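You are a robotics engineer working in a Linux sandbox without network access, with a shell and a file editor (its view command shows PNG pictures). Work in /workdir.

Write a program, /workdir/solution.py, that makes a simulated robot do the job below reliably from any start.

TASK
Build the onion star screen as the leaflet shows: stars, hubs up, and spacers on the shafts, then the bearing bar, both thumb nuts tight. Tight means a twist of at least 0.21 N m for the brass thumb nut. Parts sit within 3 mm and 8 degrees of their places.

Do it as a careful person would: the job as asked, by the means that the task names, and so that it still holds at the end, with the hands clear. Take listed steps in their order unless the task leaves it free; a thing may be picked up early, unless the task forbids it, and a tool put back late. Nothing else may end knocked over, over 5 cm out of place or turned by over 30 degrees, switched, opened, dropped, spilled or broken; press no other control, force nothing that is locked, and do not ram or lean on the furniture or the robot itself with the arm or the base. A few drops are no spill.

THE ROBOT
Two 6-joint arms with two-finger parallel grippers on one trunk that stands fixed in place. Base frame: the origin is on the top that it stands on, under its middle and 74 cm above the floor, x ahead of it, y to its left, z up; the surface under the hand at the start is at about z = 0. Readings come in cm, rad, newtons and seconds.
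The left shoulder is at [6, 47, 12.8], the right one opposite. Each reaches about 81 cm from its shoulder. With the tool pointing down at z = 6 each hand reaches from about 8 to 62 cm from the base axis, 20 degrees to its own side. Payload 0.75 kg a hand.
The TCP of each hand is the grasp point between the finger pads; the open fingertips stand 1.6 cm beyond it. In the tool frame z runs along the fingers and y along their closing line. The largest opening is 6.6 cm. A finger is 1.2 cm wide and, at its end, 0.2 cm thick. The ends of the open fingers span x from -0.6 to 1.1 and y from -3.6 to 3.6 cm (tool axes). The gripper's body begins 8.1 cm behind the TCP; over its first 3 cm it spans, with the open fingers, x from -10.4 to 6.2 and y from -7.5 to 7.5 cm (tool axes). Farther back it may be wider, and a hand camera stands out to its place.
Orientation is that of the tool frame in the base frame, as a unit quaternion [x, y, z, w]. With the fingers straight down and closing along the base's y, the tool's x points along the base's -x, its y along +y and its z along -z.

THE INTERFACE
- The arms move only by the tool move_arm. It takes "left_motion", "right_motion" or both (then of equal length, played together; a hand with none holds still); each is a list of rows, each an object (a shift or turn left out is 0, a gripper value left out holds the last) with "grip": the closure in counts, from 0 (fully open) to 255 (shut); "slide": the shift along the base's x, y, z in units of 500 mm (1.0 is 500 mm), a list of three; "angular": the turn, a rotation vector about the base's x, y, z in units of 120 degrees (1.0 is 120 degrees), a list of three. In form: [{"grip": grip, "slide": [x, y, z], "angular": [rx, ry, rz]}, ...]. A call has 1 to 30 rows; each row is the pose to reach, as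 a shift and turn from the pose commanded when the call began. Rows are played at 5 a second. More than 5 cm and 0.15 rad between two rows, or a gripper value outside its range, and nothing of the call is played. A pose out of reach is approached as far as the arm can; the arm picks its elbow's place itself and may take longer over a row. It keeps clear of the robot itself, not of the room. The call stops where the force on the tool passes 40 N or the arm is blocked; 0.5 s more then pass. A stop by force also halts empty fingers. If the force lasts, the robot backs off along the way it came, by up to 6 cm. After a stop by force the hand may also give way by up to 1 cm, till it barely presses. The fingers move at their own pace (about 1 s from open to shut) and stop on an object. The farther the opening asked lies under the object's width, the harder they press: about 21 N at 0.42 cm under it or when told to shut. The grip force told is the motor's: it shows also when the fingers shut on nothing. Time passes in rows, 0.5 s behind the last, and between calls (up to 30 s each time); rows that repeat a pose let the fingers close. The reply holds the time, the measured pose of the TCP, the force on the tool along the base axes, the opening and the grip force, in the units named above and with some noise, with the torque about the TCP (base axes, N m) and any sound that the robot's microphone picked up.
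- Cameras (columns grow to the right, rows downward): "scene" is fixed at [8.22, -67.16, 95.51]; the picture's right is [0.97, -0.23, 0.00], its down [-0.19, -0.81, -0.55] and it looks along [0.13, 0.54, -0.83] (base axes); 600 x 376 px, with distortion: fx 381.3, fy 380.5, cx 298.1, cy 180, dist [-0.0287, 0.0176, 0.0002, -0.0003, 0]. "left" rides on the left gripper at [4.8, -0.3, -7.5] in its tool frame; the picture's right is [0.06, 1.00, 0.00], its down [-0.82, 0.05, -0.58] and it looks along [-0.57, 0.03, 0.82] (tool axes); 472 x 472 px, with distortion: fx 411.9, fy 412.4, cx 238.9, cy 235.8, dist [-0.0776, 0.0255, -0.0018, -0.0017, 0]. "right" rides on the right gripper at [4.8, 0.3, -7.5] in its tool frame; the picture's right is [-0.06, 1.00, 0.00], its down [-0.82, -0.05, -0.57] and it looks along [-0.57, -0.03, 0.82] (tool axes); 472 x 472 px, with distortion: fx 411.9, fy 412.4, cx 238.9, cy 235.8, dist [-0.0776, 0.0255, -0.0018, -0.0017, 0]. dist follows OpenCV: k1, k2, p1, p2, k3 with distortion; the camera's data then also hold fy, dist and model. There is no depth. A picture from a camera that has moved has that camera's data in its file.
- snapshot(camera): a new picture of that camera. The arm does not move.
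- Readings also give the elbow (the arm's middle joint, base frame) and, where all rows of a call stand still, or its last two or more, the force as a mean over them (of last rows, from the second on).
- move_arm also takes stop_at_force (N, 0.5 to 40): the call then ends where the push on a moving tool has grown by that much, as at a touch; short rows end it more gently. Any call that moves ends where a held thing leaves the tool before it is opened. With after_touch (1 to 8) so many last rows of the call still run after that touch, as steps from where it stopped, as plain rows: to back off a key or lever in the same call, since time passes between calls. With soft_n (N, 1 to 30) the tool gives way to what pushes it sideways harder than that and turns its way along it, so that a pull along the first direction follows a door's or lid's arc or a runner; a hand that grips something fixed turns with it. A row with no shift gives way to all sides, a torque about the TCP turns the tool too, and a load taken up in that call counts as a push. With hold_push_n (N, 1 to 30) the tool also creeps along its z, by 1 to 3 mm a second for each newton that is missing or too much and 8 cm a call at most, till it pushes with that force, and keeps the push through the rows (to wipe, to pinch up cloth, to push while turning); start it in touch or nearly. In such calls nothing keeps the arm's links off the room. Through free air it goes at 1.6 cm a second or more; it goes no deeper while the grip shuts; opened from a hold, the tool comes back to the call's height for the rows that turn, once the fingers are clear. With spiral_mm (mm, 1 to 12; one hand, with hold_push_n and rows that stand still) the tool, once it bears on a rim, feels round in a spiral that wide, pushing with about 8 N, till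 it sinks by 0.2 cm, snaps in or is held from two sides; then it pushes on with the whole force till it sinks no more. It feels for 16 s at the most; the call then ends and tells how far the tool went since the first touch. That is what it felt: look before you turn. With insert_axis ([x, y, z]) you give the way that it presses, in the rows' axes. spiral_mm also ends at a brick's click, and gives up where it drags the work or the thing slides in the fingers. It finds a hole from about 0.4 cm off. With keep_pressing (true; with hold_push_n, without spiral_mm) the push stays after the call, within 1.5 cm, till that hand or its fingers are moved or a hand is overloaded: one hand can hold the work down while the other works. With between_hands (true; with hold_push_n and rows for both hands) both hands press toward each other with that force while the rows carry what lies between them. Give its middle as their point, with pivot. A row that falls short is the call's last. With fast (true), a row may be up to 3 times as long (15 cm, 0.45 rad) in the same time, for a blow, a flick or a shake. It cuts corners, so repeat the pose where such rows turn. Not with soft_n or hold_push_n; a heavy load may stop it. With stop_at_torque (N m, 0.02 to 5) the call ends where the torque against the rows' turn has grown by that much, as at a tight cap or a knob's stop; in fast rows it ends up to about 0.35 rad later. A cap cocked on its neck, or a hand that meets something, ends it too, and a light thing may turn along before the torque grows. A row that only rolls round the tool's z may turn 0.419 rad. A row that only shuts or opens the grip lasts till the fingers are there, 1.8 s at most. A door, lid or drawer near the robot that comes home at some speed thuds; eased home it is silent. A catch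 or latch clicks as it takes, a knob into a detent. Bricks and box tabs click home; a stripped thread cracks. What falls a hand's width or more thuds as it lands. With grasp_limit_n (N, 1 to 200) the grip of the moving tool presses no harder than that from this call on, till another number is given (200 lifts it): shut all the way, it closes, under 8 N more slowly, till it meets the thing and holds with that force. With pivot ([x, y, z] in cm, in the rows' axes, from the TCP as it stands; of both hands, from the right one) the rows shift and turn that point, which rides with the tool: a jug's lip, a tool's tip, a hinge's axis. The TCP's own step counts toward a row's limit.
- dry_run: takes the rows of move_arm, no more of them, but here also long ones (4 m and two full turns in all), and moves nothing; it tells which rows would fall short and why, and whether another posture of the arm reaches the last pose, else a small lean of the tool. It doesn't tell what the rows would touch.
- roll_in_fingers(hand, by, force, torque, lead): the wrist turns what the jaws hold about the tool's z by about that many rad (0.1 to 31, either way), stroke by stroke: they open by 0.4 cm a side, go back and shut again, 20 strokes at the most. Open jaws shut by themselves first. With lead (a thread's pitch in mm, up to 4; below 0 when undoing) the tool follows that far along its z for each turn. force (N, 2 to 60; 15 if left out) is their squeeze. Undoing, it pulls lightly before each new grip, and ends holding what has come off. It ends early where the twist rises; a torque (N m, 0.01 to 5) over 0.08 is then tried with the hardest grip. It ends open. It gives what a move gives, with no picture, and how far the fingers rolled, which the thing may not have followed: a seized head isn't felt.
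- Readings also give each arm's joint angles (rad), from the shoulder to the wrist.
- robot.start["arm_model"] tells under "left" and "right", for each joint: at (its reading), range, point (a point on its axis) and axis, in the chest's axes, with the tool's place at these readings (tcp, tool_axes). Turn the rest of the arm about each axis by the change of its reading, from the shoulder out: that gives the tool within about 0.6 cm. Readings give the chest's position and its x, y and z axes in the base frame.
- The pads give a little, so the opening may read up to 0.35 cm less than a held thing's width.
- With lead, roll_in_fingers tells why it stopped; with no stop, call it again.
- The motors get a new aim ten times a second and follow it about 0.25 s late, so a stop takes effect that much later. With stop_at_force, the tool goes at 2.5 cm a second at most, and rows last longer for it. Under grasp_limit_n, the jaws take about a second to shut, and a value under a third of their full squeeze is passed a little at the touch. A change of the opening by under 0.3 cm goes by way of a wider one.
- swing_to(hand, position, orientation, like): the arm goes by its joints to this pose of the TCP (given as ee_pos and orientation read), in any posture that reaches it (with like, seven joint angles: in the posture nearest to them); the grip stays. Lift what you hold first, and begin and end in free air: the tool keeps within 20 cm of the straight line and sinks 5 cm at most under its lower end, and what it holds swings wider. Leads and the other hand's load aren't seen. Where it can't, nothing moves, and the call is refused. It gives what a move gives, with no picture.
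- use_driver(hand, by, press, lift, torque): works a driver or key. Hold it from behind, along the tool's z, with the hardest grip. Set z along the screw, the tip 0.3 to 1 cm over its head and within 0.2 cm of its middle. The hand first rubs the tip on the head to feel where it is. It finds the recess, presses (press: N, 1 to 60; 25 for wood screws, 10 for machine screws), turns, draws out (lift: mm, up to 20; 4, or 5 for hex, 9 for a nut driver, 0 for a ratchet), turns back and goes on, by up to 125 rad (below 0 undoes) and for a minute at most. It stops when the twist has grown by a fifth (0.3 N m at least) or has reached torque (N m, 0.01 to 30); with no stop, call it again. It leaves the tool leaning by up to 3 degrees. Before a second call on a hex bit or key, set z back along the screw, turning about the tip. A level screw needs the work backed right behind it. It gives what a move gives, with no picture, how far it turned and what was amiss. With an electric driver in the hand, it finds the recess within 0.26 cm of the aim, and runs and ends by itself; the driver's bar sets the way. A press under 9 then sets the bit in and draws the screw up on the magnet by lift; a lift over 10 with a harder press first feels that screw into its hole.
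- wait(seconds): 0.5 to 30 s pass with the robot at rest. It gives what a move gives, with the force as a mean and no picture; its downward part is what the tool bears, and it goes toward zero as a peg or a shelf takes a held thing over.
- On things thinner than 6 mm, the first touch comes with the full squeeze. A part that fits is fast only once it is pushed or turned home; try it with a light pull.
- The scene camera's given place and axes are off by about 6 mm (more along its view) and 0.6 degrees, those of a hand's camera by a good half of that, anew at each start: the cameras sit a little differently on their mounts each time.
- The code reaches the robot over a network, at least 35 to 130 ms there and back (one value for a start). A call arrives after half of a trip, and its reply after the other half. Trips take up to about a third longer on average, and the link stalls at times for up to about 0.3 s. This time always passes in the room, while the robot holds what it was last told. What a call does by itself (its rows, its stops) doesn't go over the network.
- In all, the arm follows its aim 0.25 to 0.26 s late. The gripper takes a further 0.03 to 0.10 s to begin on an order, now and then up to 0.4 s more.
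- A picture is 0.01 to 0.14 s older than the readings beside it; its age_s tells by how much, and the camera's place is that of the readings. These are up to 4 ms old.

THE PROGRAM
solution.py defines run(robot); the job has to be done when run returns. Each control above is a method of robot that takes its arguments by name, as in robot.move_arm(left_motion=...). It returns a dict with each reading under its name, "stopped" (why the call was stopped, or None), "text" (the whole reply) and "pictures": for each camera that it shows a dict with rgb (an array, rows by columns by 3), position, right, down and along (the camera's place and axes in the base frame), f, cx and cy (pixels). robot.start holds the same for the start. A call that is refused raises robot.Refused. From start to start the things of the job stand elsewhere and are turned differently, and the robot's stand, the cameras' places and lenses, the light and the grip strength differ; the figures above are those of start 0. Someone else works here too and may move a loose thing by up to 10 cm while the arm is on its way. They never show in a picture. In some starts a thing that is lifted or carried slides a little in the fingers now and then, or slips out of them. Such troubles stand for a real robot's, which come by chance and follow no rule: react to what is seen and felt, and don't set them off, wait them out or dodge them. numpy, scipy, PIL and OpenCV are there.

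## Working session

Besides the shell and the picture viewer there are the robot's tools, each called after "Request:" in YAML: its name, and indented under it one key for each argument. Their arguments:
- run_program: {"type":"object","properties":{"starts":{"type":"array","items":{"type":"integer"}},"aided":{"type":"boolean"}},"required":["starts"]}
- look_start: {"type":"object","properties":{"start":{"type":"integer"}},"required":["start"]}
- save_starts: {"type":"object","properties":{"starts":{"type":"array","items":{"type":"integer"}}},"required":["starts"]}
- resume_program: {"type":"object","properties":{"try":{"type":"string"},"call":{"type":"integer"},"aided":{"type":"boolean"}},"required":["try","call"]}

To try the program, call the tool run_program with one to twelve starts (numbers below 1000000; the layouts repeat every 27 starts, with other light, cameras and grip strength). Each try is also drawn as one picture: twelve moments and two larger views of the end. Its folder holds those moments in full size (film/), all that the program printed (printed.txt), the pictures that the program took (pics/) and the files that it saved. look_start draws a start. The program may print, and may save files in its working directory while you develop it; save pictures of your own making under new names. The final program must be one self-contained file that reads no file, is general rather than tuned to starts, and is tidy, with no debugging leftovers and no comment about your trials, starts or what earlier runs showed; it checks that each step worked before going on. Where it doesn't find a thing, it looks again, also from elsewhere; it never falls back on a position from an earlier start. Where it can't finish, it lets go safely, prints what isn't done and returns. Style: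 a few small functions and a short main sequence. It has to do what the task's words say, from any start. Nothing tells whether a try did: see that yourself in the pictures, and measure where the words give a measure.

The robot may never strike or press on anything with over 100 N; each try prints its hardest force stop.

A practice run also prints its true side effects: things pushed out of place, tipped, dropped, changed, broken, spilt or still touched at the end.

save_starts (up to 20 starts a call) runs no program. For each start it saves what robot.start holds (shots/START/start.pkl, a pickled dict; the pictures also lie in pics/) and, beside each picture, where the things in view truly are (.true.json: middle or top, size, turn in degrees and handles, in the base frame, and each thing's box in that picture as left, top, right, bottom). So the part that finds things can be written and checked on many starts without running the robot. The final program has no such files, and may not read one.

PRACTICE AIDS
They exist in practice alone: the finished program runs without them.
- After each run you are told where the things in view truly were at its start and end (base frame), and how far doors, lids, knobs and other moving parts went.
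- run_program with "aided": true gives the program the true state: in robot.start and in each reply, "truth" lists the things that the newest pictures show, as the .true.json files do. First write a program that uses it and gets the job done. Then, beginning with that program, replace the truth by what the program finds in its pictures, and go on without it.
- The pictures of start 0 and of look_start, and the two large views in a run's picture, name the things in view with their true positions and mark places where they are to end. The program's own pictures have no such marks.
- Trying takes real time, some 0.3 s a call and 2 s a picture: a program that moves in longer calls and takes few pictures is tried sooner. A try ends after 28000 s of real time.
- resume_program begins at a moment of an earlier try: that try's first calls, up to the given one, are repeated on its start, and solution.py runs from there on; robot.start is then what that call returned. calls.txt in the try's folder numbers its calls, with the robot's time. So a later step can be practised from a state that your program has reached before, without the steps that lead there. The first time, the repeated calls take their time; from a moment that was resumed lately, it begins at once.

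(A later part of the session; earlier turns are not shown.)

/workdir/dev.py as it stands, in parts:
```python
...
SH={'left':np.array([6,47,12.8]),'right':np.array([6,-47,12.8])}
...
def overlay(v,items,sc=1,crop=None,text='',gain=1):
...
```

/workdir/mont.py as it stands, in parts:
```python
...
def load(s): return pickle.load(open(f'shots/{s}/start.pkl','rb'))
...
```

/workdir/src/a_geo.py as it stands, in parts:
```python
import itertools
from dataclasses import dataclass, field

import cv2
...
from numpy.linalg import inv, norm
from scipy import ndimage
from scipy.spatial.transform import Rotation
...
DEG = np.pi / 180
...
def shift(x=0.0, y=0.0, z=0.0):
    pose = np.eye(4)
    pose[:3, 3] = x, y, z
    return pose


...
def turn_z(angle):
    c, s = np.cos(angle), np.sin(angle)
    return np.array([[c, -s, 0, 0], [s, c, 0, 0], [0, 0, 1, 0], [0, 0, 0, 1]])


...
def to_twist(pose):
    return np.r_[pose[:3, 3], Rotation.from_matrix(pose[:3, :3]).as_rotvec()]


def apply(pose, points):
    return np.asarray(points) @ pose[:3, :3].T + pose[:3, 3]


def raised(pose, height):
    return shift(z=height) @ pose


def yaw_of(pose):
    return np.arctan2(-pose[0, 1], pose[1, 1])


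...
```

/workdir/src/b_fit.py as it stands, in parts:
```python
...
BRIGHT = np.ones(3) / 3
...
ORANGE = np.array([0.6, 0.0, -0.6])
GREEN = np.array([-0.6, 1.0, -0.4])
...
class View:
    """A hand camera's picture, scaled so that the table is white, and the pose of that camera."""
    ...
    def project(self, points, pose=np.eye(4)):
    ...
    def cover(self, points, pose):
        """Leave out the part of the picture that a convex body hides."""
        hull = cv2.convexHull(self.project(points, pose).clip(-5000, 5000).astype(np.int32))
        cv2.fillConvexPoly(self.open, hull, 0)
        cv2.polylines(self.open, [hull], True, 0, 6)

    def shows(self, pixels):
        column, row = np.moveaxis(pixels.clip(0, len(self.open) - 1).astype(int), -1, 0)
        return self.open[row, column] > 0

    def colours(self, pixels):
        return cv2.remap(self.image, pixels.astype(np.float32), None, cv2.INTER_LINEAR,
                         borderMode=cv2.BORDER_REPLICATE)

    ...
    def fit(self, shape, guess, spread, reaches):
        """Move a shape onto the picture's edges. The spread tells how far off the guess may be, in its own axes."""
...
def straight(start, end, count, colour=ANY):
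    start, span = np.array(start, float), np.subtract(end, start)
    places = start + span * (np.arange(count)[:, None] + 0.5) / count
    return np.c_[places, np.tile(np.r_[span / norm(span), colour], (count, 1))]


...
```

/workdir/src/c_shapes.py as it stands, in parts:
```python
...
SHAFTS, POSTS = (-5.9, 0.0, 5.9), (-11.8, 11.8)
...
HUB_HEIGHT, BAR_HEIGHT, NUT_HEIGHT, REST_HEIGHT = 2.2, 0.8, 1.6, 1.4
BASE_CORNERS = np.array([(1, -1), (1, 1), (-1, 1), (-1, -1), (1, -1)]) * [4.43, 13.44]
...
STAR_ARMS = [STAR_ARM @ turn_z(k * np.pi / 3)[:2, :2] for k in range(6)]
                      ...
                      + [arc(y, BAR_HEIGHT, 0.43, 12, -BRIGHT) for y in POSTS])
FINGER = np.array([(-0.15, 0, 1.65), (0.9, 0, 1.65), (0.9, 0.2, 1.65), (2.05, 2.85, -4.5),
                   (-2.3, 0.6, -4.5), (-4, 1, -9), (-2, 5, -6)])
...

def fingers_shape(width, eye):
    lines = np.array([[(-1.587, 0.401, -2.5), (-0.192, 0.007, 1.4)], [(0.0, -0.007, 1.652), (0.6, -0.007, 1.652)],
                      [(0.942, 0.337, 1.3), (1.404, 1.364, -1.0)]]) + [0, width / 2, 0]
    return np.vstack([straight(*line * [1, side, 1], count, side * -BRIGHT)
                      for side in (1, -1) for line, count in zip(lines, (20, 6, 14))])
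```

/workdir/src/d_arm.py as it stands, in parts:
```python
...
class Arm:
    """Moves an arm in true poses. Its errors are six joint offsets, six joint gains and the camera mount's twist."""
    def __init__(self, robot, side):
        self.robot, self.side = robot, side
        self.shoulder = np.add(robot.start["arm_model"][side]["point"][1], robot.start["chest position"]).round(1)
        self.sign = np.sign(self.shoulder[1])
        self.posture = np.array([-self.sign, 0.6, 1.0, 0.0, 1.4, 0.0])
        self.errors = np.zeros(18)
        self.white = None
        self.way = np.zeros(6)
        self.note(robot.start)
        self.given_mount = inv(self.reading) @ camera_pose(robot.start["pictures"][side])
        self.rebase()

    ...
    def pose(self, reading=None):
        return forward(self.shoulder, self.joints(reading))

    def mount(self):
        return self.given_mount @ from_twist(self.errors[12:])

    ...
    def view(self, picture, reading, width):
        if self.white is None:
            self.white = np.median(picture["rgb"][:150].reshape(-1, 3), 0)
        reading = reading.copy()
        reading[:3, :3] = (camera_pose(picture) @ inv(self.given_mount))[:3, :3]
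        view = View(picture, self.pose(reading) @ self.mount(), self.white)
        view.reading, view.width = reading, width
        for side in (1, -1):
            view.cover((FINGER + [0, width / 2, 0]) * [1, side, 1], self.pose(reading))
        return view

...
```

```bash
cd /workdir && export OMP_NUM_THREADS=1 && cat > src/e_find.py <<'E'


# ---------------------------------------------------------------- finding things by colour and shape

CELL = 0.2


def grid_of(radius):
    ticks = CELL * np.arange(-round(radius / CELL), round(radius / CELL) + 1)
    return np.stack(np.meshgrid(ticks, ticks, [0.0], indexing="ij"), -1)[:, :, 0]


def ramp(value, low, high):
    return np.clip((value - low) / (high - low), 0, 1)


def likeness(colours, name):
    """How much each pixel looks like the named stuff, from 0 to 1."""
    red, green, blue = np.moveaxis(np.log(colours + 0.03), -1, 0)
    warm, yellow = red - green, green - blue
    if name == "frame":
        return ramp(yellow, 0.08, 0.22) * ramp(abs(warm - 0.12), 0.3, 0.2)
    if name == "orange star":
        return ramp(warm, 0.3, 0.5)
    if name == "green star":
        return ramp(-warm, 0.2, 0.4)
    if name == "spacer":
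        return ramp(colours.max(-1), 0.65, 0.48) * ramp(abs(warm) + abs(yellow), 0.45, 0.3)
    if name == "thumb nut":
        return ramp(yellow, 0.15, 0.35) * ramp(abs(warm - 0.2), 0.32, 0.22)
    return ramp(red - blue, 0.3, 0.6)


def spots(view, name, stencil, around, radius, yaws):
    """Poses, best first, where the stuff fills a stencil's inside but not its surround; each with its score."""
    grid = grid_of(radius)
    pixels = view.project(grid, around)
    evidence = ((2 * likeness(view.colours(pixels), name) - 1) * view.shows(pixels)).astype(np.float32)
    scores = []
    for yaw in yaws:
        inside, surround = stencil(yaw)
        kernel = (inside / inside.sum() - surround / surround.sum()) / 2
        scores.append(cv2.filter2D(evidence, -1, kernel.astype(np.float32), borderType=cv2.BORDER_CONSTANT))
    best, turn = np.max(scores, 0), np.argmax(scores, 0)
    peaks = zip(*np.nonzero((best == ndimage.maximum_filter(best, 21)) & (best > 0.2)))
    return [(best[at], around @ shift(*grid[at]) @ turn_z(yaws[turn[at]])) for at in sorted(peaks, key=lambda at: -best[at])]


def frame_stencil(yaw):
    beyond = (abs(apply(turn_z(-yaw), grid_of(17))[..., :2]) - BASE_CORNERS[1]).max(-1)
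    return beyond < 0, (beyond > 0) & (beyond < 2)
E
cat > src/f_cal.py <<'E'


# ---------------------------------------------------------------- calibration on the empty frame

CALIBRATION_EYES = [(26, 12, 34, 60), (22, 2, 32, 150), (16, 20, 32, 150), (34, 32, 26, 120),
                    (28, 38, 26, 0), (34, 10, 32, -30), (16, 14, 32, -30), (24, 18, 26, 60)]
ERROR_SPREAD = np.r_[[0.05] * 6, [0.004] * 6, [0.4] * 3, [0.007] * 3]


def sight_frame(view, known):
    if known is not None:
        return view.fit(frame_shape, known, [0.3] * 3 + [0.01] * 3, (4, 3, 2, 2))
    found = spots(view, "frame", frame_stencil, shift(31, 0, 1), 28, np.arange(-21, 22, 3) * DEG)
    guess = raised(found[0][1], -1) if found else shift(31)
    return view.fit(base_shape, guess, [2] * 3 + [0.06] * 3, (24, 16, 10, 6, 4, 3))


def sight_fingers(arm, view):
    return view.fit(lambda eye: fingers_shape(view.width, eye), view.camera @ inv(arm.mount()),
                    [0.4] * 3 + [0.01] * 3, (40, 24, 12, 6, 3, 2))


def adjust(arms, frame, sightings):
    """The arms' errors and the frame's pose that explain best where the cameras saw the frame and the fingers."""
    def misfit(values):
        for arm, errors in zip(arms, values[3:].reshape(2, -1)):
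            arm.errors = errors * ERROR_SPREAD
        misses = [values[3:]]
        for arm, reading, seen, weight in sightings:
            in_tool = np.eye(4) if reading is None else inv(arm.pose(reading)) @ shift(*values[:2]) @ turn_z(values[2])
            miss = weight @ to_twist(inv(arm.mount() @ seen) @ in_tool)
            misses.append(miss / (1 + miss @ miss / 25) ** 0.3)
        return np.concatenate(misses)

    start = np.r_[frame[:2, 3], yaw_of(frame), np.ravel([arm.errors / ERROR_SPREAD for arm in arms])]
    values = least_squares(misfit, start, ftol=1e-4).x
    misses = norm(misfit(values)[36:].reshape(-1, 6), axis=1)
    return shift(*values[:2]) @ turn_z(values[2]), misses


def sighting(arm, view, fit, reading):
    doubt = inv(fit.information + 1e-6 * np.eye(6)) + np.diag(np.square([0.02, 0.02, 0.03, 0.001, 0.001, 0.001]))
    return arm, reading, inv(view.camera) @ fit.pose, inv(np.linalg.cholesky(doubt))


def calibrate(arms, shots):
    """Set the arms' errors from pairs of arm and view. Gives the frame's pose, or None if the views disagree."""
    frame = None
    for _ in range(3):
        sightings = []
        for arm, shot in shots:
            view = arm.view(shot.picture, shot.reading, shot.width)
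            fits = (sight_frame(view, frame), view.reading), (sight_fingers(arm, view), None)
            sightings += [sighting(arm, view, fit, reading) for fit, reading in fits if fit.support > 0.4]
            SUP.append([f.support for f, _ in fits])  # DEBUG
        frame, misses = adjust(arms, shift(31) if frame is None else frame, sightings)
    print('cal', frame[:2, 3].round(2), round(yaw_of(frame) / DEG, 2), 'misses', np.sort(misses)[[len(misses) // 2, -3, -2, -1]].round(1), len(misses))  # DEBUG
    return frame if (misses < 5).sum() > 1.6 * len(shots) else None
SUP = []  # DEBUG
E
sed -i 's/^from scipy import ndimage/from scipy import ndimage\nfrom scipy.optimize import least_squares/' src/a_geo.py
cat > t_cal.py <<'E'
from dev import *
class R: pass
for d in sys.argv[1:]:
    R.start,L=pickle.load(open(d+'/log.pkl','rb'))[:2];A={s:Arm(R,s) for s in SH};t=time.time();SUP.clear()
    shots=[(A[l['side']],A[l['side']].view(l['picture'],l['reading'],l['width'])) for l in L if l['note']=='cal']
    F=calibrate(list(A.values()),shots);S=np.array(SUP).reshape(3,-1,2)
    print(d,'t',round(time.time()-t,1),'sup',S.min(1).ravel(),S.mean(1).ravel())
    for a in A.values(): print('   ',a.errors)
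    pickle.dump((F,{s:(a.errors,a.white) for s,a in A.items()}),open(d+'/cal.pkl','wb'))
E
python t_cal.py runs/008_*
```

```text
cal [31.42 -6.62] -0.5 misses [2.1 2.2 2.2 5.5] 8
runs/008_start0 t 7.2 sup [0.    0.    0.088 0.    0.112 0.   ] [0.478 0.    0.491 0.    0.487 0.   ]
    [ 0.    -0.003 -0.004 -0.047  0.024 -0.069  0.001  0.002  0.002 -0.001  0.    -0.     0.005  0.054  0.281  0.005 -0.004 -0.005]
    [-0.  0. -0. -0.  0. -0. -0.  0.  0.  0.  0. -0.  0.  0. -0.  0. -0. -0.]
cal [32.5   4.38] 0.21 misses [2.4 4.  4.3 4.6] 16
runs/008_start1 t 8.0 sup [0.    0.    0.702 0.    0.717 0.   ] [0.677 0.    0.792 0.    0.794 0.   ]
    [ 0.008 -0.002  0.006  0.006  0.014  0.029  0.001  0.001 -0.001 -0.    -0.001  0.    -0.266 -0.115 -0.419  0.004 -0.001  0.   ]
    [-0.011 -0.01   0.006  0.056 -0.014  0.094  0.002  0.001 -0.002 -0.004 -0.004 -0.     0.105  0.062 -0.179  0.002  0.006  0.006]
cal [31.96  3.71] -0.41 misses [2.  2.9 3.1 3.2] 16
runs/008_start12 t 8.0 sup [0.127 0.    0.688 0.    0.681 0.   ] [0.779 0.    0.783 0.    0.783 0.   ]
    [ 0.006  0.005  0.    -0.025  0.021 -0.01  -0.     0.     0.001  0.002 -0.001  0.001 -0.168  0.104 -0.597  0.     0.004  0.003]
    [ 0.016  0.001  0.001 -0.055  0.039  0.05   0.    -0.001 -0.002 -0.005 -0.005  0.    -0.086  0.031  0.735 -0.001 -0.003 -0.001]
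cal [32.35 -6.06] 0.01 misses [2.1 3.7 4.1 4.2] 16
runs/008_start2 t 8.8 sup [0.511 0.    0.695 0.    0.693 0.   ] [0.811 0.    0.779 0.    0.782 0.   ]
    [-0.001 -0.005  0.004 -0.007  0.001 -0.037  0.     0.    -0.002 -0.003 -0.003 -0.001 -0.06  -0.286 -0.172 -0.005 -0.002 -0.002]
    [ 0.004 -0.001  0.    -0.004  0.007 -0.017  0.001  0.001 -0.002 -0.002 -0.003 -0.    -0.117 -0.081  0.498 -0.     0.002  0.001]
cal [32.65 -5.96] 0.34 misses [2.  3.9 4.7 6.8] 16
runs/008_start24 t 8.7 sup [0.429 0.    0.635 0.    0.667 0.   ] [0.763 0.    0.76  0.    0.764 0.   ]
    [-0.     0.006 -0.004  0.015  0.004  0.065 -0.001 -0.001  0.003  0.001  0.001 -0.     0.522  0.08   0.1   -0.    -0.002 -0.001]
    [ 0.017  0.002  0.    -0.03  -0.024 -0.014  0.     0.    -0.001 -0.002 -0.001 -0.     0.229  0.281 -0.524  0.001 -0.002 -0.002]
cal [32.77 -6.01] 0.53 misses [3.  4.8 6.  6.2] 16
runs/008_start26 t 9.0 sup [0.059 0.    0.442 0.    0.522 0.   ] [0.748 0.    0.764 0.    0.791 0.   ]
    [ 0.023 -0.016  0.006 -0.067 -0.001  0.     0.003  0.003 -0.002 -0.005 -0.003 -0.001  0.034 -0.052  0.053 -0.    -0.004 -0.003]
    [-0.001 -0.01   0.008  0.018 -0.025 -0.001  0.006  0.005 -0.002 -0.004 -0.004 -0.    -0.096 -0.231  0.166  0.005  0.001  0.001]
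cal [36.11  1.68] -3.97 misses [2.1 2.3 3.1 3.7] 9
runs/008_start4 t 6.9 sup [0.    0.    0.164 0.    0.133 0.   ] [0.571 0.    0.574 0.    0.52  0.   ]
    [ 0.107 -0.001  0.007  0.     0.037  0.195  0.     0.     0.    -0.     0.    -0.001  0.409  0.221  0.132  0.001 -0.002  0.002]
    [-0.057  0.009 -0.001 -0.059  0.007  0.018 -0.001 -0.002 -0.003 -0.002 -0.005 -0.    -0.428 -0.23   0.349  0.003 -0.006 -0.003]
cal [32.01  4.29] 0.66 misses [3.  3.5 5.  5.2] 16
runs/008_start5 t 7.7 sup [0.    0.    0.555 0.    0.745 0.   ] [0.796 0.    0.799 0.    0.821 0.   ]
    [ 0.031 -0.01   0.01  -0.052  0.049 -0.032  0.004  0.003 -0.001 -0.003 -0.002 -0.001  0.052  0.137  0.328  0.004 -0.008 -0.007]
    [ 0.004 -0.006  0.009  0.024 -0.011  0.018  0.     0.002 -0.002 -0.002 -0.002 -0.001 -0.07   0.105  0.993  0.001 -0.001 -0.   ]
```

```bash
cd /workdir && export OMP_NUM_THREADS=1 && sed -i 's/count, side \* -BRIGHT)/count, side * BRIGHT)/' src/c_shapes.py && cat > t1.py <<'E'
from dev import *
class R: pass
ims=[]
for d in sorted(glob.glob('runs/008_*')):
    R.start,L=pickle.load(open(d+'/log.pkl','rb'))[:2];A={s:Arm(R,s) for s in SH};n=0
    for l in L:
        if l['note']!='cal': continue
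        a=A[l['side']];v=a.view(l['picture'],l['reading'],l['width']);f=sight_frame(v,None);g=sight_fingers(a,v)
        if f.support<.6 and n<3: n+=1;ims.append(overlay(v,[(base_shape,f.pose),(lambda e:fingers_shape(v.width,e),g.pose)],.7,text='%s %s %.2f %.2f %s'%(d[9:],l['side'],f.support,g.support,a.white)))
cv2.imwrite('view/a.png',grid(ims[:15],5))
E
python t1.py
```

```text
(no output)
```

View /workdir/view/a.png

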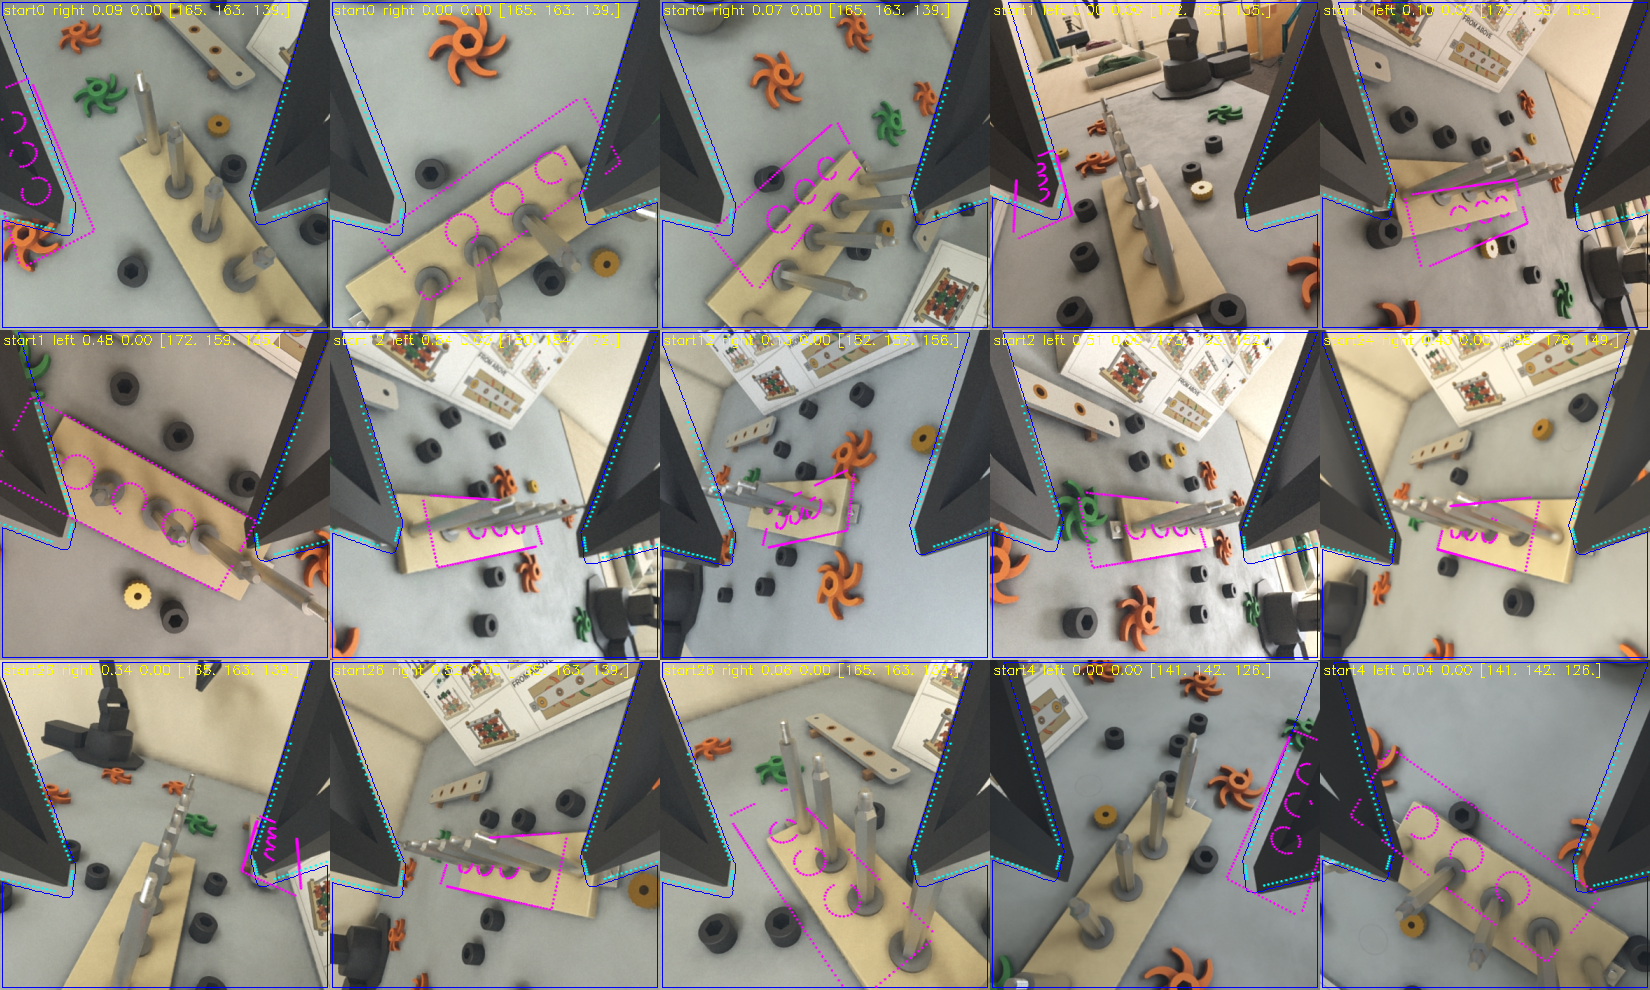

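```bash
cd /workdir && export OMP_NUM_THREADS=1 && cat > ed.py <<'E'
def rep(f,*pairs):
    f='/workdir/src/'+f if '/' not in f else f;s=open(f).read()
    for a,b in zip(pairs[::2],pairs[1::2]):
        assert s.count(a)==1,(f,s.count(a),a);s=s.replace(a,b)
    open(f,'w').write(s)
E
python - <<'E'
from ed import rep
rep('d_arm.py','''        if self.white is None:
            self.white = np.median(picture["rgb"][:150].reshape(-1, 3), 0)
''','','self.white = None','self.white = np.full(3, 150.0)')
rep('f_cal.py','''    return view.fit(lambda eye: fingers_shape(view.width, eye), view.camera @ inv(arm.mount()),
                    [0.4] * 3 + [0.01] * 3, (40, 24, 12, 6, 3, 2))
''','''    whole = View(view.picture, arm.mount(), arm.white)
    fit = whole.fit(lambda eye: fingers_shape(view.width, eye), np.eye(4), [0.4] * 3 + [0.01] * 3, (40, 24, 12, 6, 3, 2))
    fit.pose = arm.pose(view.reading) @ fit.pose
    return fit


def table_colour(views):
    """The table fills most of the pictures and is less yellow than the wood, the leaflet and the walls."""
    pixels = np.vstack([view.picture["rgb"][view.open > 0][::20] for view in views]) + 1.0
    yellow = (pixels[:, 0] + pixels[:, 1]) / pixels[:, 2]
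    return np.median(pixels[yellow <= np.percentile(yellow, 60)], 0)
''','''    frame = None
''','''    for arm in arms:
        arm.white = table_colour([view for owner, view in shots if owner is arm])
    frame = None
''','fit.support > 0.4','fit.support > 0.55')
rep('c_shapes.py','side * BRIGHT','side * -BRIGHT')
E
python t_cal.py runs/008_*
```

```text
cal [32.26 -5.85] 0.44 misses [2.7 3.3 3.5 5.5] 16
runs/008_start0 t 7.1 sup [0.785 0.    0.727 0.    0.722 0.   ] [0.869 0.109 0.824 0.14  0.824 0.128]
    [ 0.019 -0.013  0.009 -0.047  0.024 -0.067  0.004  0.003 -0.001 -0.004 -0.001 -0.001  0.023  0.059  0.302  0.005 -0.004 -0.004]
    [-0.02  -0.007  0.013  0.07  -0.007 -0.06   0.001  0.    -0.003  0.    -0.001  0.    -0.145 -0.277  0.28   0.002 -0.001 -0.002]
cal [32.49  4.38] 0.22 misses [2.4 3.8 3.9 4.9] 16
runs/008_start1 t 7.5 sup [0.682 0.    0.739 0.    0.764 0.   ] [0.862 0.085 0.81  0.1   0.816 0.088]
    [ 0.007 -0.002  0.007  0.006  0.014  0.028  0.001  0.001 -0.001  0.    -0.001 -0.    -0.262 -0.1   -0.427  0.004 -0.002 -0.   ]
    [-0.011 -0.01   0.006  0.056 -0.014  0.094  0.002  0.001 -0.002 -0.004 -0.004 -0.     0.103  0.061 -0.196  0.001  0.006  0.006]
cal [31.95  3.73] -0.38 misses [2.  2.8 2.9 4. ] 16
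runs/008_start12 t 7.3 sup [0.12  0.    0.708 0.    0.704 0.   ] [0.812 0.131 0.793 0.089 0.791 0.081]
    [ 0.006  0.005  0.001 -0.024  0.021 -0.01  -0.001 -0.     0.     0.002 -0.001  0.001 -0.167  0.104 -0.617 -0.     0.004  0.003]
    [ 0.016  0.002  0.001 -0.055  0.039  0.05   0.    -0.001 -0.002 -0.005 -0.005  0.    -0.086  0.035  0.73  -0.001 -0.003 -0.001]
cal [32.35 -6.06] -0.0 misses [2.1 3.3 4.  5. ] 16
runs/008_start2 t 8.9 sup [0.513 0.    0.741 0.    0.746 0.   ] [0.848 0.137 0.802 0.14  0.803 0.122]
    [-0.    -0.006  0.006 -0.008  0.001 -0.036  0.     0.    -0.002 -0.004 -0.003 -0.001 -0.068 -0.28  -0.149 -0.005 -0.001 -0.002]
    [ 0.004 -0.001  0.    -0.004  0.007 -0.017  0.001  0.001 -0.002 -0.002 -0.003 -0.    -0.116 -0.079  0.499 -0.     0.002  0.001]
cal [32.67 -5.95] 0.34 misses [1.6 3.9 4.5 6.2] 16
runs/008_start24 t 9.1 sup [0.728 0.    0.674 0.    0.682 0.   ] [0.821 0.069 0.781 0.08  0.783 0.059]
    [ 0.001  0.005 -0.003  0.015  0.004  0.066 -0.001 -0.001  0.002  0.001  0.001 -0.     0.515  0.08   0.128  0.    -0.001 -0.   ]
    [ 0.016  0.002 -0.    -0.03  -0.024 -0.014  0.     0.    -0.001 -0.001 -0.001 -0.     0.234  0.284 -0.523  0.001 -0.002 -0.002]
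cal [32.69 -5.91] 0.45 misses [3.2 4.7 4.8 5.1] 16
runs/008_start26 t 10.2 sup [0.845 0.    0.716 0.    0.717 0.   ] [0.883 0.099 0.828 0.099 0.827 0.103]
    [ 0.022 -0.019  0.011 -0.067 -0.001  0.001  0.005  0.003 -0.004 -0.006 -0.004 -0.001  0.05  -0.055  0.049 -0.    -0.004 -0.003]
    [ 0.002 -0.005  0.004  0.018 -0.025  0.003  0.004  0.003 -0.002 -0.003 -0.002 -0.    -0.11  -0.215  0.046  0.004  0.002  0.002]
cal [32.76  3.72] -0.08 misses [2.4 3.5 3.6 4.7] 16
runs/008_start4 t 9.8 sup [0.295 0.    0.753 0.    0.76  0.   ] [0.814 0.068 0.833 0.06  0.835 0.086]
    [-0.    -0.004  0.003 -0.02  -0.03   0.029  0.     0.002  0.001 -0.    -0.001  0.     0.461  0.261 -0.171 -0.001 -0.005 -0.003]
    [ 0.011  0.012 -0.005 -0.059  0.007  0.019 -0.003 -0.002 -0.002 -0.    -0.004 -0.    -0.424 -0.224  0.337  0.003 -0.006 -0.003]
cal [31.99  4.28] 0.68 misses [2.9 3.4 4.5 4.6] 16
runs/008_start5 t 9.7 sup [0.839 0.    0.742 0.    0.753 0.   ] [0.891 0.116 0.832 0.08  0.834 0.083]
    [ 0.03  -0.009  0.01  -0.052  0.049 -0.033  0.004  0.004 -0.001 -0.003 -0.001 -0.001  0.051  0.139  0.315  0.004 -0.008 -0.007]
    [ 0.004 -0.006  0.009  0.024 -0.011  0.018  0.     0.002 -0.002 -0.002 -0.002 -0.001 -0.072  0.105  0.979  0.001 -0.001 -0.   ]
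```

```bash
cd /workdir && export OMP_NUM_THREADS=1 && python - <<'E'
from ed import rep
rep('c_shapes.py','side * -BRIGHT','side * BRIGHT')
E
cat > t1.py <<'E'
from dev import *
class R: pass
for d in sorted(glob.glob('runs/008_*')):
    R.start,L=pickle.load(open(d+'/log.pkl','rb'))[:2];A={s:Arm(R,s) for s in SH};F,C=pickle.load(open(d+'/cal.pkl','rb'))
    for s,a in A.items():
        a.white=C[s][1];X=[]
        for l in L:
            if l['note']=='cal' and l['side']==s:
                v=a.view(l['picture'],l['reading'],l['width']);g=sight_fingers(a,v)
                X.append([g.support,*to_twist(inv(a.given_mount)@inv(g.pose)@v.camera)])
        X=np.array(X);print(d[9:],s[0],X[:,0].min().round(2),'fing-frame',np.median(X[:,1:],0)-C[s][0][12:],'sd',X[:,1:4].std(0))
E
python t1.py
```

```text
start0 l 0.9 fing-frame [-0.115 -0.051 -0.081 -0.004  0.007 -0.001] sd [0.009 0.004 0.003]
start0 r 0.94 fing-frame [ 0.045 -0.09   0.13  -0.001 -0.004  0.005] sd [0.004 0.005 0.002]
start1 l 0.81 fing-frame [-0.024 -0.108  0.011 -0.003  0.001 -0.004] sd [0.011 0.004 0.005]
start1 r 0.87 fing-frame [ 0.074 -0.057 -0.154 -0.005 -0.004 -0.003] sd [0.005 0.003 0.002]
start12 l 0.88 fing-frame [ 0.037 -0.106  0.023 -0.003 -0.    -0.004] sd [0.014 0.01  0.008]
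start12 r 0.91 fing-frame [ 0.005 -0.01  -0.115 -0.003 -0.002 -0.003] sd [0.006 0.005 0.002]
start2 l 0.82 fing-frame [-0.058 -0.042 -0.069 -0.001  0.004  0.004] sd [0.011 0.007 0.004]
start2 r 0.88 fing-frame [ 0.056 -0.056 -0.048 -0.004 -0.004 -0.   ] sd [0.008 0.006 0.004]
start24 l 0.89 fing-frame [-0.055 -0.048  0.074 -0.001  0.005 -0.   ] sd [0.007 0.005 0.003]
start24 r 0.88 fing-frame [ 0.012 -0.069  0.04  -0.002 -0.003  0.003] sd [0.013 0.009 0.004]
start26 l 0.88 fing-frame [-0.15   0.003 -0.145 -0.003  0.006  0.006] sd [0.01  0.005 0.003]
start26 r 0.9 fing-frame [ 0.054 -0.04  -0.036 -0.004 -0.004  0.001] sd [0.006 0.007 0.002]
start4 l 0.65 fing-frame [-0.08  -0.087 -0.067 -0.003  0.006 -0.002] sd [0.078 0.072 0.308]
start4 r 0.93 fing-frame [-0.04  -0.074  0.022 -0.003 -0.001  0.   ] sd [0.004 0.004 0.001]
start5 l 0.88 fing-frame [-0.045 -0.054 -0.123 -0.005 -0.     0.006] sd [0.007 0.005 0.002]
start5 r 0.91 fing-frame [ 0.046 -0.06  -0.016 -0.003 -0.001 -0.003] sd [0.005 0.004 0.003]
```

```bash
cd /workdir && export OMP_NUM_THREADS=1 && cat > src/f_cal.py <<'E'


# ---------------------------------------------------------------- calibration on the empty frame

CALIBRATION_EYES = [(26, 12, 34, 60), (22, 2, 32, 150), (16, 20, 32, 150), (37, 29, 27, 120),
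                    (25, 36, 27, 0), (34, 10, 32, -30), (16, 14, 32, -30), (24, 18, 27, 60)]
ERROR_SPREAD = np.r_[[0.015, 0.01, 0.01, 0.05, 0.05, 0.05], [0.003] * 6, [0.4] * 3, [0.007] * 3]
MIDDLE = shift(31, 0, 0)


def sight_frame(view, known):
    if known is not None:
        return view.fit(frame_shape, known, [0.3] * 3 + [0.01] * 3, (4, 3, 2, 2))
    found = spots(view, "frame", frame_stencil, raised(MIDDLE, 1), 28, np.arange(-21, 22, 3) * DEG)
    guess = raised(found[0][1], -1) if found else MIDDLE
    return view.fit(base_shape, guess, [2] * 3 + [0.06] * 3, (24, 16, 10, 6, 4, 3))


def table_colour(views):
    """The table fills most of the pictures and is less yellow than the wood, the leaflet and the walls."""
    pixels = np.vstack([view.picture["rgb"][view.open > 0][::20] for view in views]) + 1.0
    yellow = (pixels[:, 0] + pixels[:, 1]) / pixels[:, 2]
    return np.median(pixels[yellow <= np.percentile(yellow, 60)], 0)


def adjust(arms, frame, sightings):
    """The arms' errors and the frame's pose that explain best where the cameras saw the frame."""
    def misfit(values):
        for arm, errors in zip(arms, values[3:].reshape(2, -1)):
            arm.errors = errors * ERROR_SPREAD
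        misses = [values[3:]]
        for arm, reading, seen, weight in sightings:
            miss = weight @ to_twist(inv(arm.pose(reading) @ arm.mount() @ seen) @ shift(*values[:2]) @ turn_z(values[2]))
            misses.append(miss / (1 + miss @ miss / 25) ** 0.3)
        return np.concatenate(misses)

    start = np.r_[frame[:2, 3], yaw_of(frame), np.ravel([arm.errors / ERROR_SPREAD for arm in arms])]
    values = least_squares(misfit, start, ftol=1e-4).x
    return shift(*values[:2]) @ turn_z(values[2]), norm(misfit(values)[36:].reshape(-1, 6), axis=1)


def calibrate(arms, shots):
    """Set the arms' errors from pairs of arm and view. Gives the frame's pose, or None if too few views agree."""
    for arm in arms:
        arm.white = table_colour([view for owner, view in shots if owner is arm])
    frame = None
    for _ in range(3):
        sightings = []
        for arm, shot in shots:
            view = arm.view(shot.picture, shot.reading, shot.width)
            fit = sight_frame(view, frame)
            if fit.support > 0.55:
                doubt = inv(fit.information + 1e-3 * np.eye(6)) + np.diag(np.square([0.02, 0.02, 0.03] + [0.001] * 3))
                sightings.append((arm, view.reading, inv(view.camera) @ fit.pose, inv(np.linalg.cholesky(doubt))))
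            SUP.append([fit.support] * 2)  # DEBUG
        frame, misses = adjust(arms, MIDDLE if frame is None else frame, sightings)
    print('cal', frame[:2, 3].round(2), round(yaw_of(frame) / DEG, 2), 'misses', np.sort(misses)[[len(misses) // 2, -3, -2, -1]].round(1), len(misses))  # DEBUG
    agreeing = [sighting[0] for sighting, miss in zip(sightings, misses) if miss < 6]
    return frame if all(agreeing.count(arm) >= 6 for arm in arms) else None
SUP = []  # DEBUG
E
python - <<'E'
from ed import rep
s=open('src/c_shapes.py').read();open('src/c_shapes.py','w').write(s[:s.index('\n\ndef fingers_shape')])
rep('b_fit.py','True, 0, 6)','True, 0, 10)')
E
python t_cal.py runs/008_* | grep ^cal
cat >> dev.py <<'E'
class RB: pass
def load(d):
    RB.start,L=pickle.load(open(d+'/log.pkl','rb'))[:2];A={s:Arm(RB,s) for s in SH};F,C=pickle.load(open(d+'/cal.pkl','rb'))
    for s,a in A.items(): a.errors,a.white=C[s]
    V=[]
    for l in L: v=A[l['side']].view(l['picture'],l['reading'],l['width']);v.l=l;V.append(v)
    return F,A,V
def truth(k):
    th={}
    for f in glob.glob(f'/workdir/shots/{k%27}/pics/*.true.json'):
        for t in json.load(open(f))['things']: th[tuple(t['centre'])]=t
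    return list(th.values())
E
cat > t1.py <<'E'
from dev import *
ims=[]
X,Y=np.meshgrid(np.arange(85,-10,-.2),np.arange(70,-70,-.2),indexing='ij');P=np.stack([X,Y,0*X],-1)
for k in(0,5,24,12):
    F,A,V=load(f'runs/008_start{k}');acc=np.zeros(P.shape);best=np.zeros(X.shape)
    for v in V:
        px=v.project(P);d=v.camera[:3,3]-P;w=v.shows(px)*(d[...,2]/norm(d,axis=2))*(1 if v.l['note']=='sur' else .8);m=w>best;acc[m]=v.colours(px)[m];best[m]=w[m]
    im=(acc*160).clip(0,255).astype(np.uint8);im[25::50,::4]=255;im[::4,::50]=255;ims.append(im[...,::-1])
cv2.imwrite('view/a.png',grid(ims,2))
E
python t1.py
```

```text
cal [32.29 -5.86] 0.43 misses [2.7 3.6 3.6 5.5] 16
cal [32.5   4.39] 0.23 misses [2.5 4.  4.  4.9] 16
cal [31.94  3.73] -0.38 misses [2.  2.7 2.9 4.1] 16
cal [32.36 -6.07] -0.01 misses [2.1 3.4 4.1 5.1] 16
cal [32.67 -5.94] 0.35 misses [1.6 3.9 4.4 6.3] 16
cal [32.72 -5.93] 0.43 misses [3.  4.8 4.8 5. ] 16
cal [32.75  3.7 ] -0.09 misses [2.3 3.4 3.5 4.8] 16
cal [32.    4.27] 0.67 misses [2.8 3.4 4.4 4.6] 16
```

View /workdir/view/a.png

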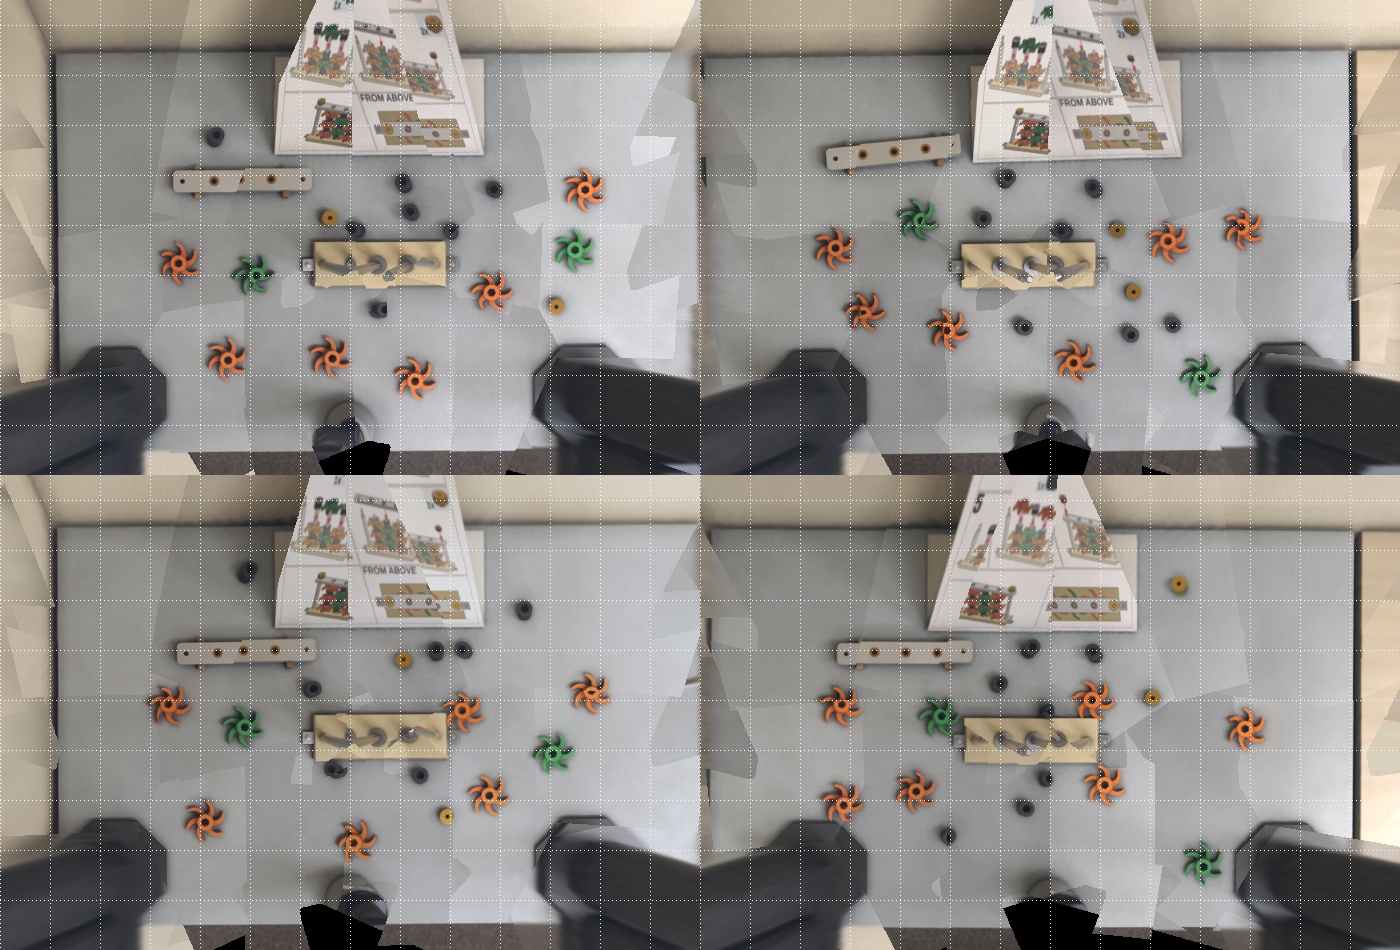

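```bash
cd /workdir && export OMP_NUM_THREADS=1 && cat > t1.py <<'E'
from dev import *
for k,y0 in((0,-5.8),(5,-5.4),(12,3.6)):
    F,A,V=load(f'runs/008_start{k}');best=[]
    for w in(20.6,20.8,21,21.2):
      for a in range(44,66,2):
        c,s=30*np.cos(a*DEG),30*np.sin(a*DEG)
        E=np.vstack([straight((c,w,s),(0,w,0),40,BRIGHT),straight((0,w,0),(0,-w,0),40,BRIGHT),straight((0,-w,0),(c,-w,s),40,BRIGHT)])
        R=[V[i].fit(lambda e:E,shift(54,y0),[1,1,.1,.002,.002,.03],(10,5,3,2)) for i in(11,12,15,27,28,31)]
        best.append((round(np.mean([r.support for r in R]),2),w,a,np.array([r.pose[1,3] for r in R]).round(1).tolist()))
    for b in sorted(best)[::-1][:3]: print(k,b)
cv2.imwrite('view/a.png',grid([overlay(V[i],[]) for i in(15,31,12)],3))
E
python t1.py
```

```text
0 (np.float64(0.99), 21.2, 60, [-6.0, -6.1, -6.0, -5.7, -5.5, -5.9])
0 (np.float64(0.98), 21, 60, [-5.8, -5.9, -5.8, -5.5, -5.7, -6.1])
0 (np.float64(0.98), 20.8, 60, [-5.6, -5.8, -5.6, -5.2, -5.9, -6.3])
5 (np.float64(0.84), 20.6, 60, [-5.0, -5.7, -5.0, -4.8, -5.7, -6.3])
5 (np.float64(0.79), 21, 60, [-5.4, -5.8, -5.4, -5.4, -5.3, -5.9])
5 (np.float64(0.78), 20.6, 62, [-4.9, -5.3, -5.0, -4.8, -5.8, -6.2])
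12 (np.float64(0.98), 21.2, 60, [3.5, 3.5, 3.7, 3.9, 3.8, 3.9])
12 (np.float64(0.97), 21, 60, [3.3, 3.7, 3.9, 3.7, 3.7, 3.7])
12 (np.float64(0.97), 20.8, 60, [3.1, 3.9, 4.1, 3.5, 3.5, 3.5])
```

View /workdir/view/a.png

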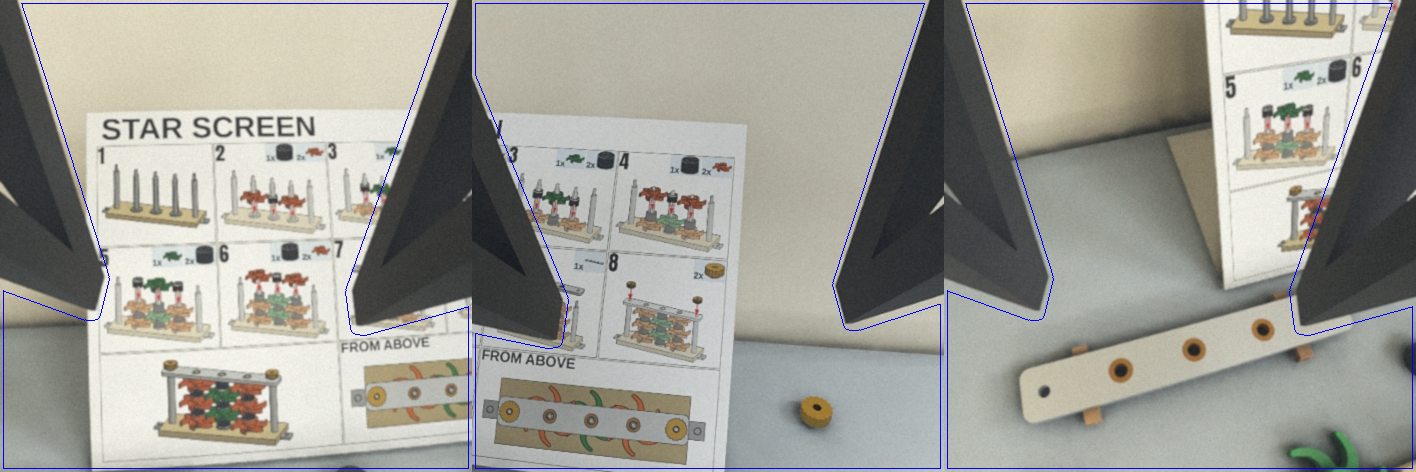

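```bash
cd /workdir && export OMP_NUM_THREADS=1 && cat >> src/c_shapes.py <<'E'


def leaflet_shape(eye):
    return np.vstack([straight(a, b, 40, BRIGHT) for a, b in zip(LEAFLET[:3], LEAFLET[1:4])])
E
python - <<'E'
from ed import rep
rep('c_shapes.py','FINGER = ','LEAFLET = np.array([(19.5, 21, 33.8), (0, 21, 0), (0, -21, 0), (19.5, -21, 33.8), (19.5, -21, 0), (19.5, 21, 0)])\nFINGER = ')
rep('a_geo.py','from dataclasses import dataclass, field','from dataclasses import dataclass\nfrom functools import cache, partial')
E
cat >> src/e_find.py <<'E'


@cache
def star_stencil(yaw):
    distance = norm(grid_of(5), axis=-1)
    star = (distance < 1.5).astype(np.uint8)
    cv2.fillPoly(star, [((corners @ turn_z(-yaw)[:2, :2] + 5) / CELL)[:, ::-1].round().astype(np.int32)
                        for corners in STAR_ARMS], 1)
    return star > 0, (star == 0) & (distance < 4.6)


def disc_stencil(yaw):
    distance = norm(grid_of(3), axis=-1)
    return distance < 1.45, (distance > 1.7) & (distance < 2.8)


def bushes_stencil(yaw):
    distance = np.min([norm(apply(turn_z(-yaw), grid_of(8)) - [0, y, 0], axis=-1) for y in SHAFTS], 0)
    return (distance > 0.5) & (distance < 0.9), (distance > 1.1) & (distance < 1.9)


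@dataclass(eq=False)
class Kind:
    name: str
    shape: object
    stencil: object
    period: float
    height: float
    radius: float
    width: float
    grip_heights: tuple


ORANGE_STAR = Kind("orange star", partial(star_shape, ORANGE), star_stencil, 60 * DEG, HUB_HEIGHT, 4.2, 3.0, (1.5,))
GREEN_STAR = Kind("green star", partial(star_shape, GREEN), star_stencil, 60 * DEG, HUB_HEIGHT, 4.2, 3.0, (1.5,))
SPACER = Kind("spacer", spacer_shape, disc_stencil, 60 * DEG, HUB_HEIGHT, 1.5, 3.0, (0.8, 1.5))
NUT = Kind("thumb nut", nut_shape, disc_stencil, 10 * DEG, NUT_HEIGHT, 1.5, 3.0, (0.6,))
BAR = Kind("bearing bar", bar_shape, bushes_stencil, 180 * DEG, BAR_HEIGHT, 13.6, 4.0, (-0.2,))
KIT = {ORANGE_STAR: 6, GREEN_STAR: 2, SPACER: 7, NUT: 2, BAR: 1}


@dataclass(eq=False)
class Part:
    kind: Kind
    pose: np.ndarray
    support: float = 1.0

    def distance(self, pose):
        return norm((self.pose - pose)[:2, 3])


def fit_part(view, kind, guess, spread, turns=(0,)):
    scale = view.picture["f"] / norm((view.camera - guess)[:3, 3])
    reaches = [max(2, round(scale * span)) for span in (0.6, 0.35, 0.2, 0.1, 0.06)]
    return max((view.fit(kind.shape, guess @ turn_z(turn), spread, reaches) for turn in turns), key=lambda fit: fit.support)


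def find_standing(view, kind, around, radius):
    """The parts of a kind that stand upright in a square round a place."""
    foot, level = (REST_HEIGHT, BAR_HEIGHT) if kind is BAR else (0.0, 1.0)
    yaws = [0.0] if kind.stencil is disc_stencil else np.arange(0, kind.period, 5 * DEG)
    turns = np.arange(0, kind.period, 20 * DEG) if kind is SPACER else (0,)
    parts = []
    for score, spot in spots(view, kind.name, kind.stencil, shift(*around[:2, 3], foot + level), radius, yaws)[:KIT[kind] + 2]:
        fit = fit_part(view, kind, raised(spot, -level), [1, 1, 0.15, 0.004, 0.004, 0.002 if kind is NUT else 0.3], turns)
        DET.append((kind.name, score, fit.support, fit.pose))  # DEBUG
        if fit.support > 0.6:
            parts.append(Part(kind, fit.pose, fit.support * score))
    return parts
DET = []  # DEBUG
E
cat > t1.py <<'E'
from dev import *
ims=[];ST={}
for k in(0,1,2,4,5,12,24,26):
    F,A,V=load(f'runs/008_start{k}');t=time.time()
    LV=[V[i] for i in(11,12,27,28)]
    C=[v.fit(leaflet_shape,shift(x,y),[3,3,.1,.002,.002,.05],(30,16,8,4,2)) for v in LV[1::2] for x in(48,52,56,60) for y in(-8,-4,0,4,8)]
    sc=[sum(v.fit(leaflet_shape,c.pose,[.3,.3,.1,.002,.002,.01],(5,2)).support for v in LV) for c in C];Lf=C[np.argmax(sc)].pose
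    print(k,'leaflet',Lf[:3,3],round(yaw_of(Lf)/DEG,1),round(max(sc),2),round(max(s for s,c in zip(sc,C) if norm((c.pose-Lf)[:3,3])>2),2),round(time.time()-t,1))
    D=[]
    for i,v in enumerate(V):
        if v.camera[2,2]>-.7: continue
        v.cover(LEAFLET,Lf);c=v.camera[:3,3]-v.camera[:3,2]*v.camera[2,3]/v.camera[2,2]
        for kind in KIT:
            DET.clear();find_standing(v,kind,shift(*c),26);D+=[(kind,*d[1:],v) for d in DET]
    T=truth(k)
    for kind,s,u,p,v in D:
        if (abs((inv(F)@p)[:2,3])<BASE_CORNERS[1]).all(): continue
        good=any(kind.name.split()[-1] in t['name'] and norm(p[:2,3]-t['centre'][:2])<1 for t in T) or sum(d[0] is kind and d[1]>.6 and d[2]>.7 and norm((d[3]-p)[:2,3])<1 for d in D)>1
        ST.setdefault((kind.name,good),[]).append((s,u))
        if (not good and u>.55 and s>.35) or (good and s>.55 and u<.65): ims.append(overlay(v,[(kind.shape,p)],2,100,'%d %s %d %.2f %.2f'%(k,kind.name[:6],good,s,u)))
    print(time.time()-t)
for k in sorted(ST): print(k,len(ST[k]),np.percentile(ST[k],[0,10,50,90,100],axis=0).T.round(2).tolist())
cv2.imwrite('view/a.png',grid(ims[:40],8))
E
python t1.py
```

```text
0 leaflet [53.901 -7.211  0.001] 0.5 2.9 2.29 1.3
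18.575235843658447
1 leaflet [54.201  4.524 -0.001] 0.2 3.74 1.39 0.7
16.774236917495728
2 leaflet [54.342 -6.006  0.001] -0.2 3.45 1.81 0.8
17.54949712753296
4 leaflet [54.879  3.446 -0.   ] -0.0 3.85 1.79 0.9
18.66210913658142
5 leaflet [53.146 -7.025  0.001] 1.6 2.56 2.43 0.9
17.730692148208618
12 leaflet [53.735  3.677  0.001] -0.5 3.9 1.34 0.7
19.299845457077026
24 leaflet [54.544 -7.312 -0.   ] 0.4 2.68 2.56 1.0
18.206539630889893
26 leaflet [54.579 -7.063  0.001] 0.3 3.13 2.52 1.0
16.911620140075684
('bearing bar', np.False_) 469 [[0.2, 0.23, 0.29, 0.41, 0.66], [0.0, 0.08, 0.14, 0.51, 0.93]]
('bearing bar', True) 65 [[0.31, 0.42, 0.63, 0.88, 0.98], [0.3, 0.73, 0.93, 0.97, 0.98]]
('green star', np.False_) 4 [[0.22, 0.23, 0.26, 0.36, 0.39], [0.11, 0.14, 0.21, 0.26, 0.28]]
('green star', True) 88 [[0.2, 0.24, 0.55, 0.8, 0.86], [0.39, 0.7, 0.85, 0.93, 0.97]]
('orange star', np.False_) 7 [[0.21, 0.25, 0.3, 0.37, 0.39], [0.11, 0.17, 0.24, 0.33, 0.35]]
('orange star', True) 249 [[0.2, 0.29, 0.65, 0.82, 0.86], [0.35, 0.77, 0.86, 0.92, 0.95]]
('spacer', np.False_) 935 [[0.2, 0.24, 0.29, 0.44, 0.79], [0.0, 0.0, 0.28, 0.4, 0.95]]
('spacer', True) 555 [[0.2, 0.5, 0.75, 0.9, 0.99], [0.0, 0.36, 0.91, 0.97, 0.99]]
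('thumb nut', np.False_) 383 [[0.2, 0.26, 0.28, 0.37, 0.56], [0.0, 0.0, 0.0, 0.37, 0.89]]
('thumb nut', np.True_) 134 [[0.29, 0.56, 0.91, 0.97, 0.99], [0.13, 0.73, 0.88, 0.95, 0.99]]
```

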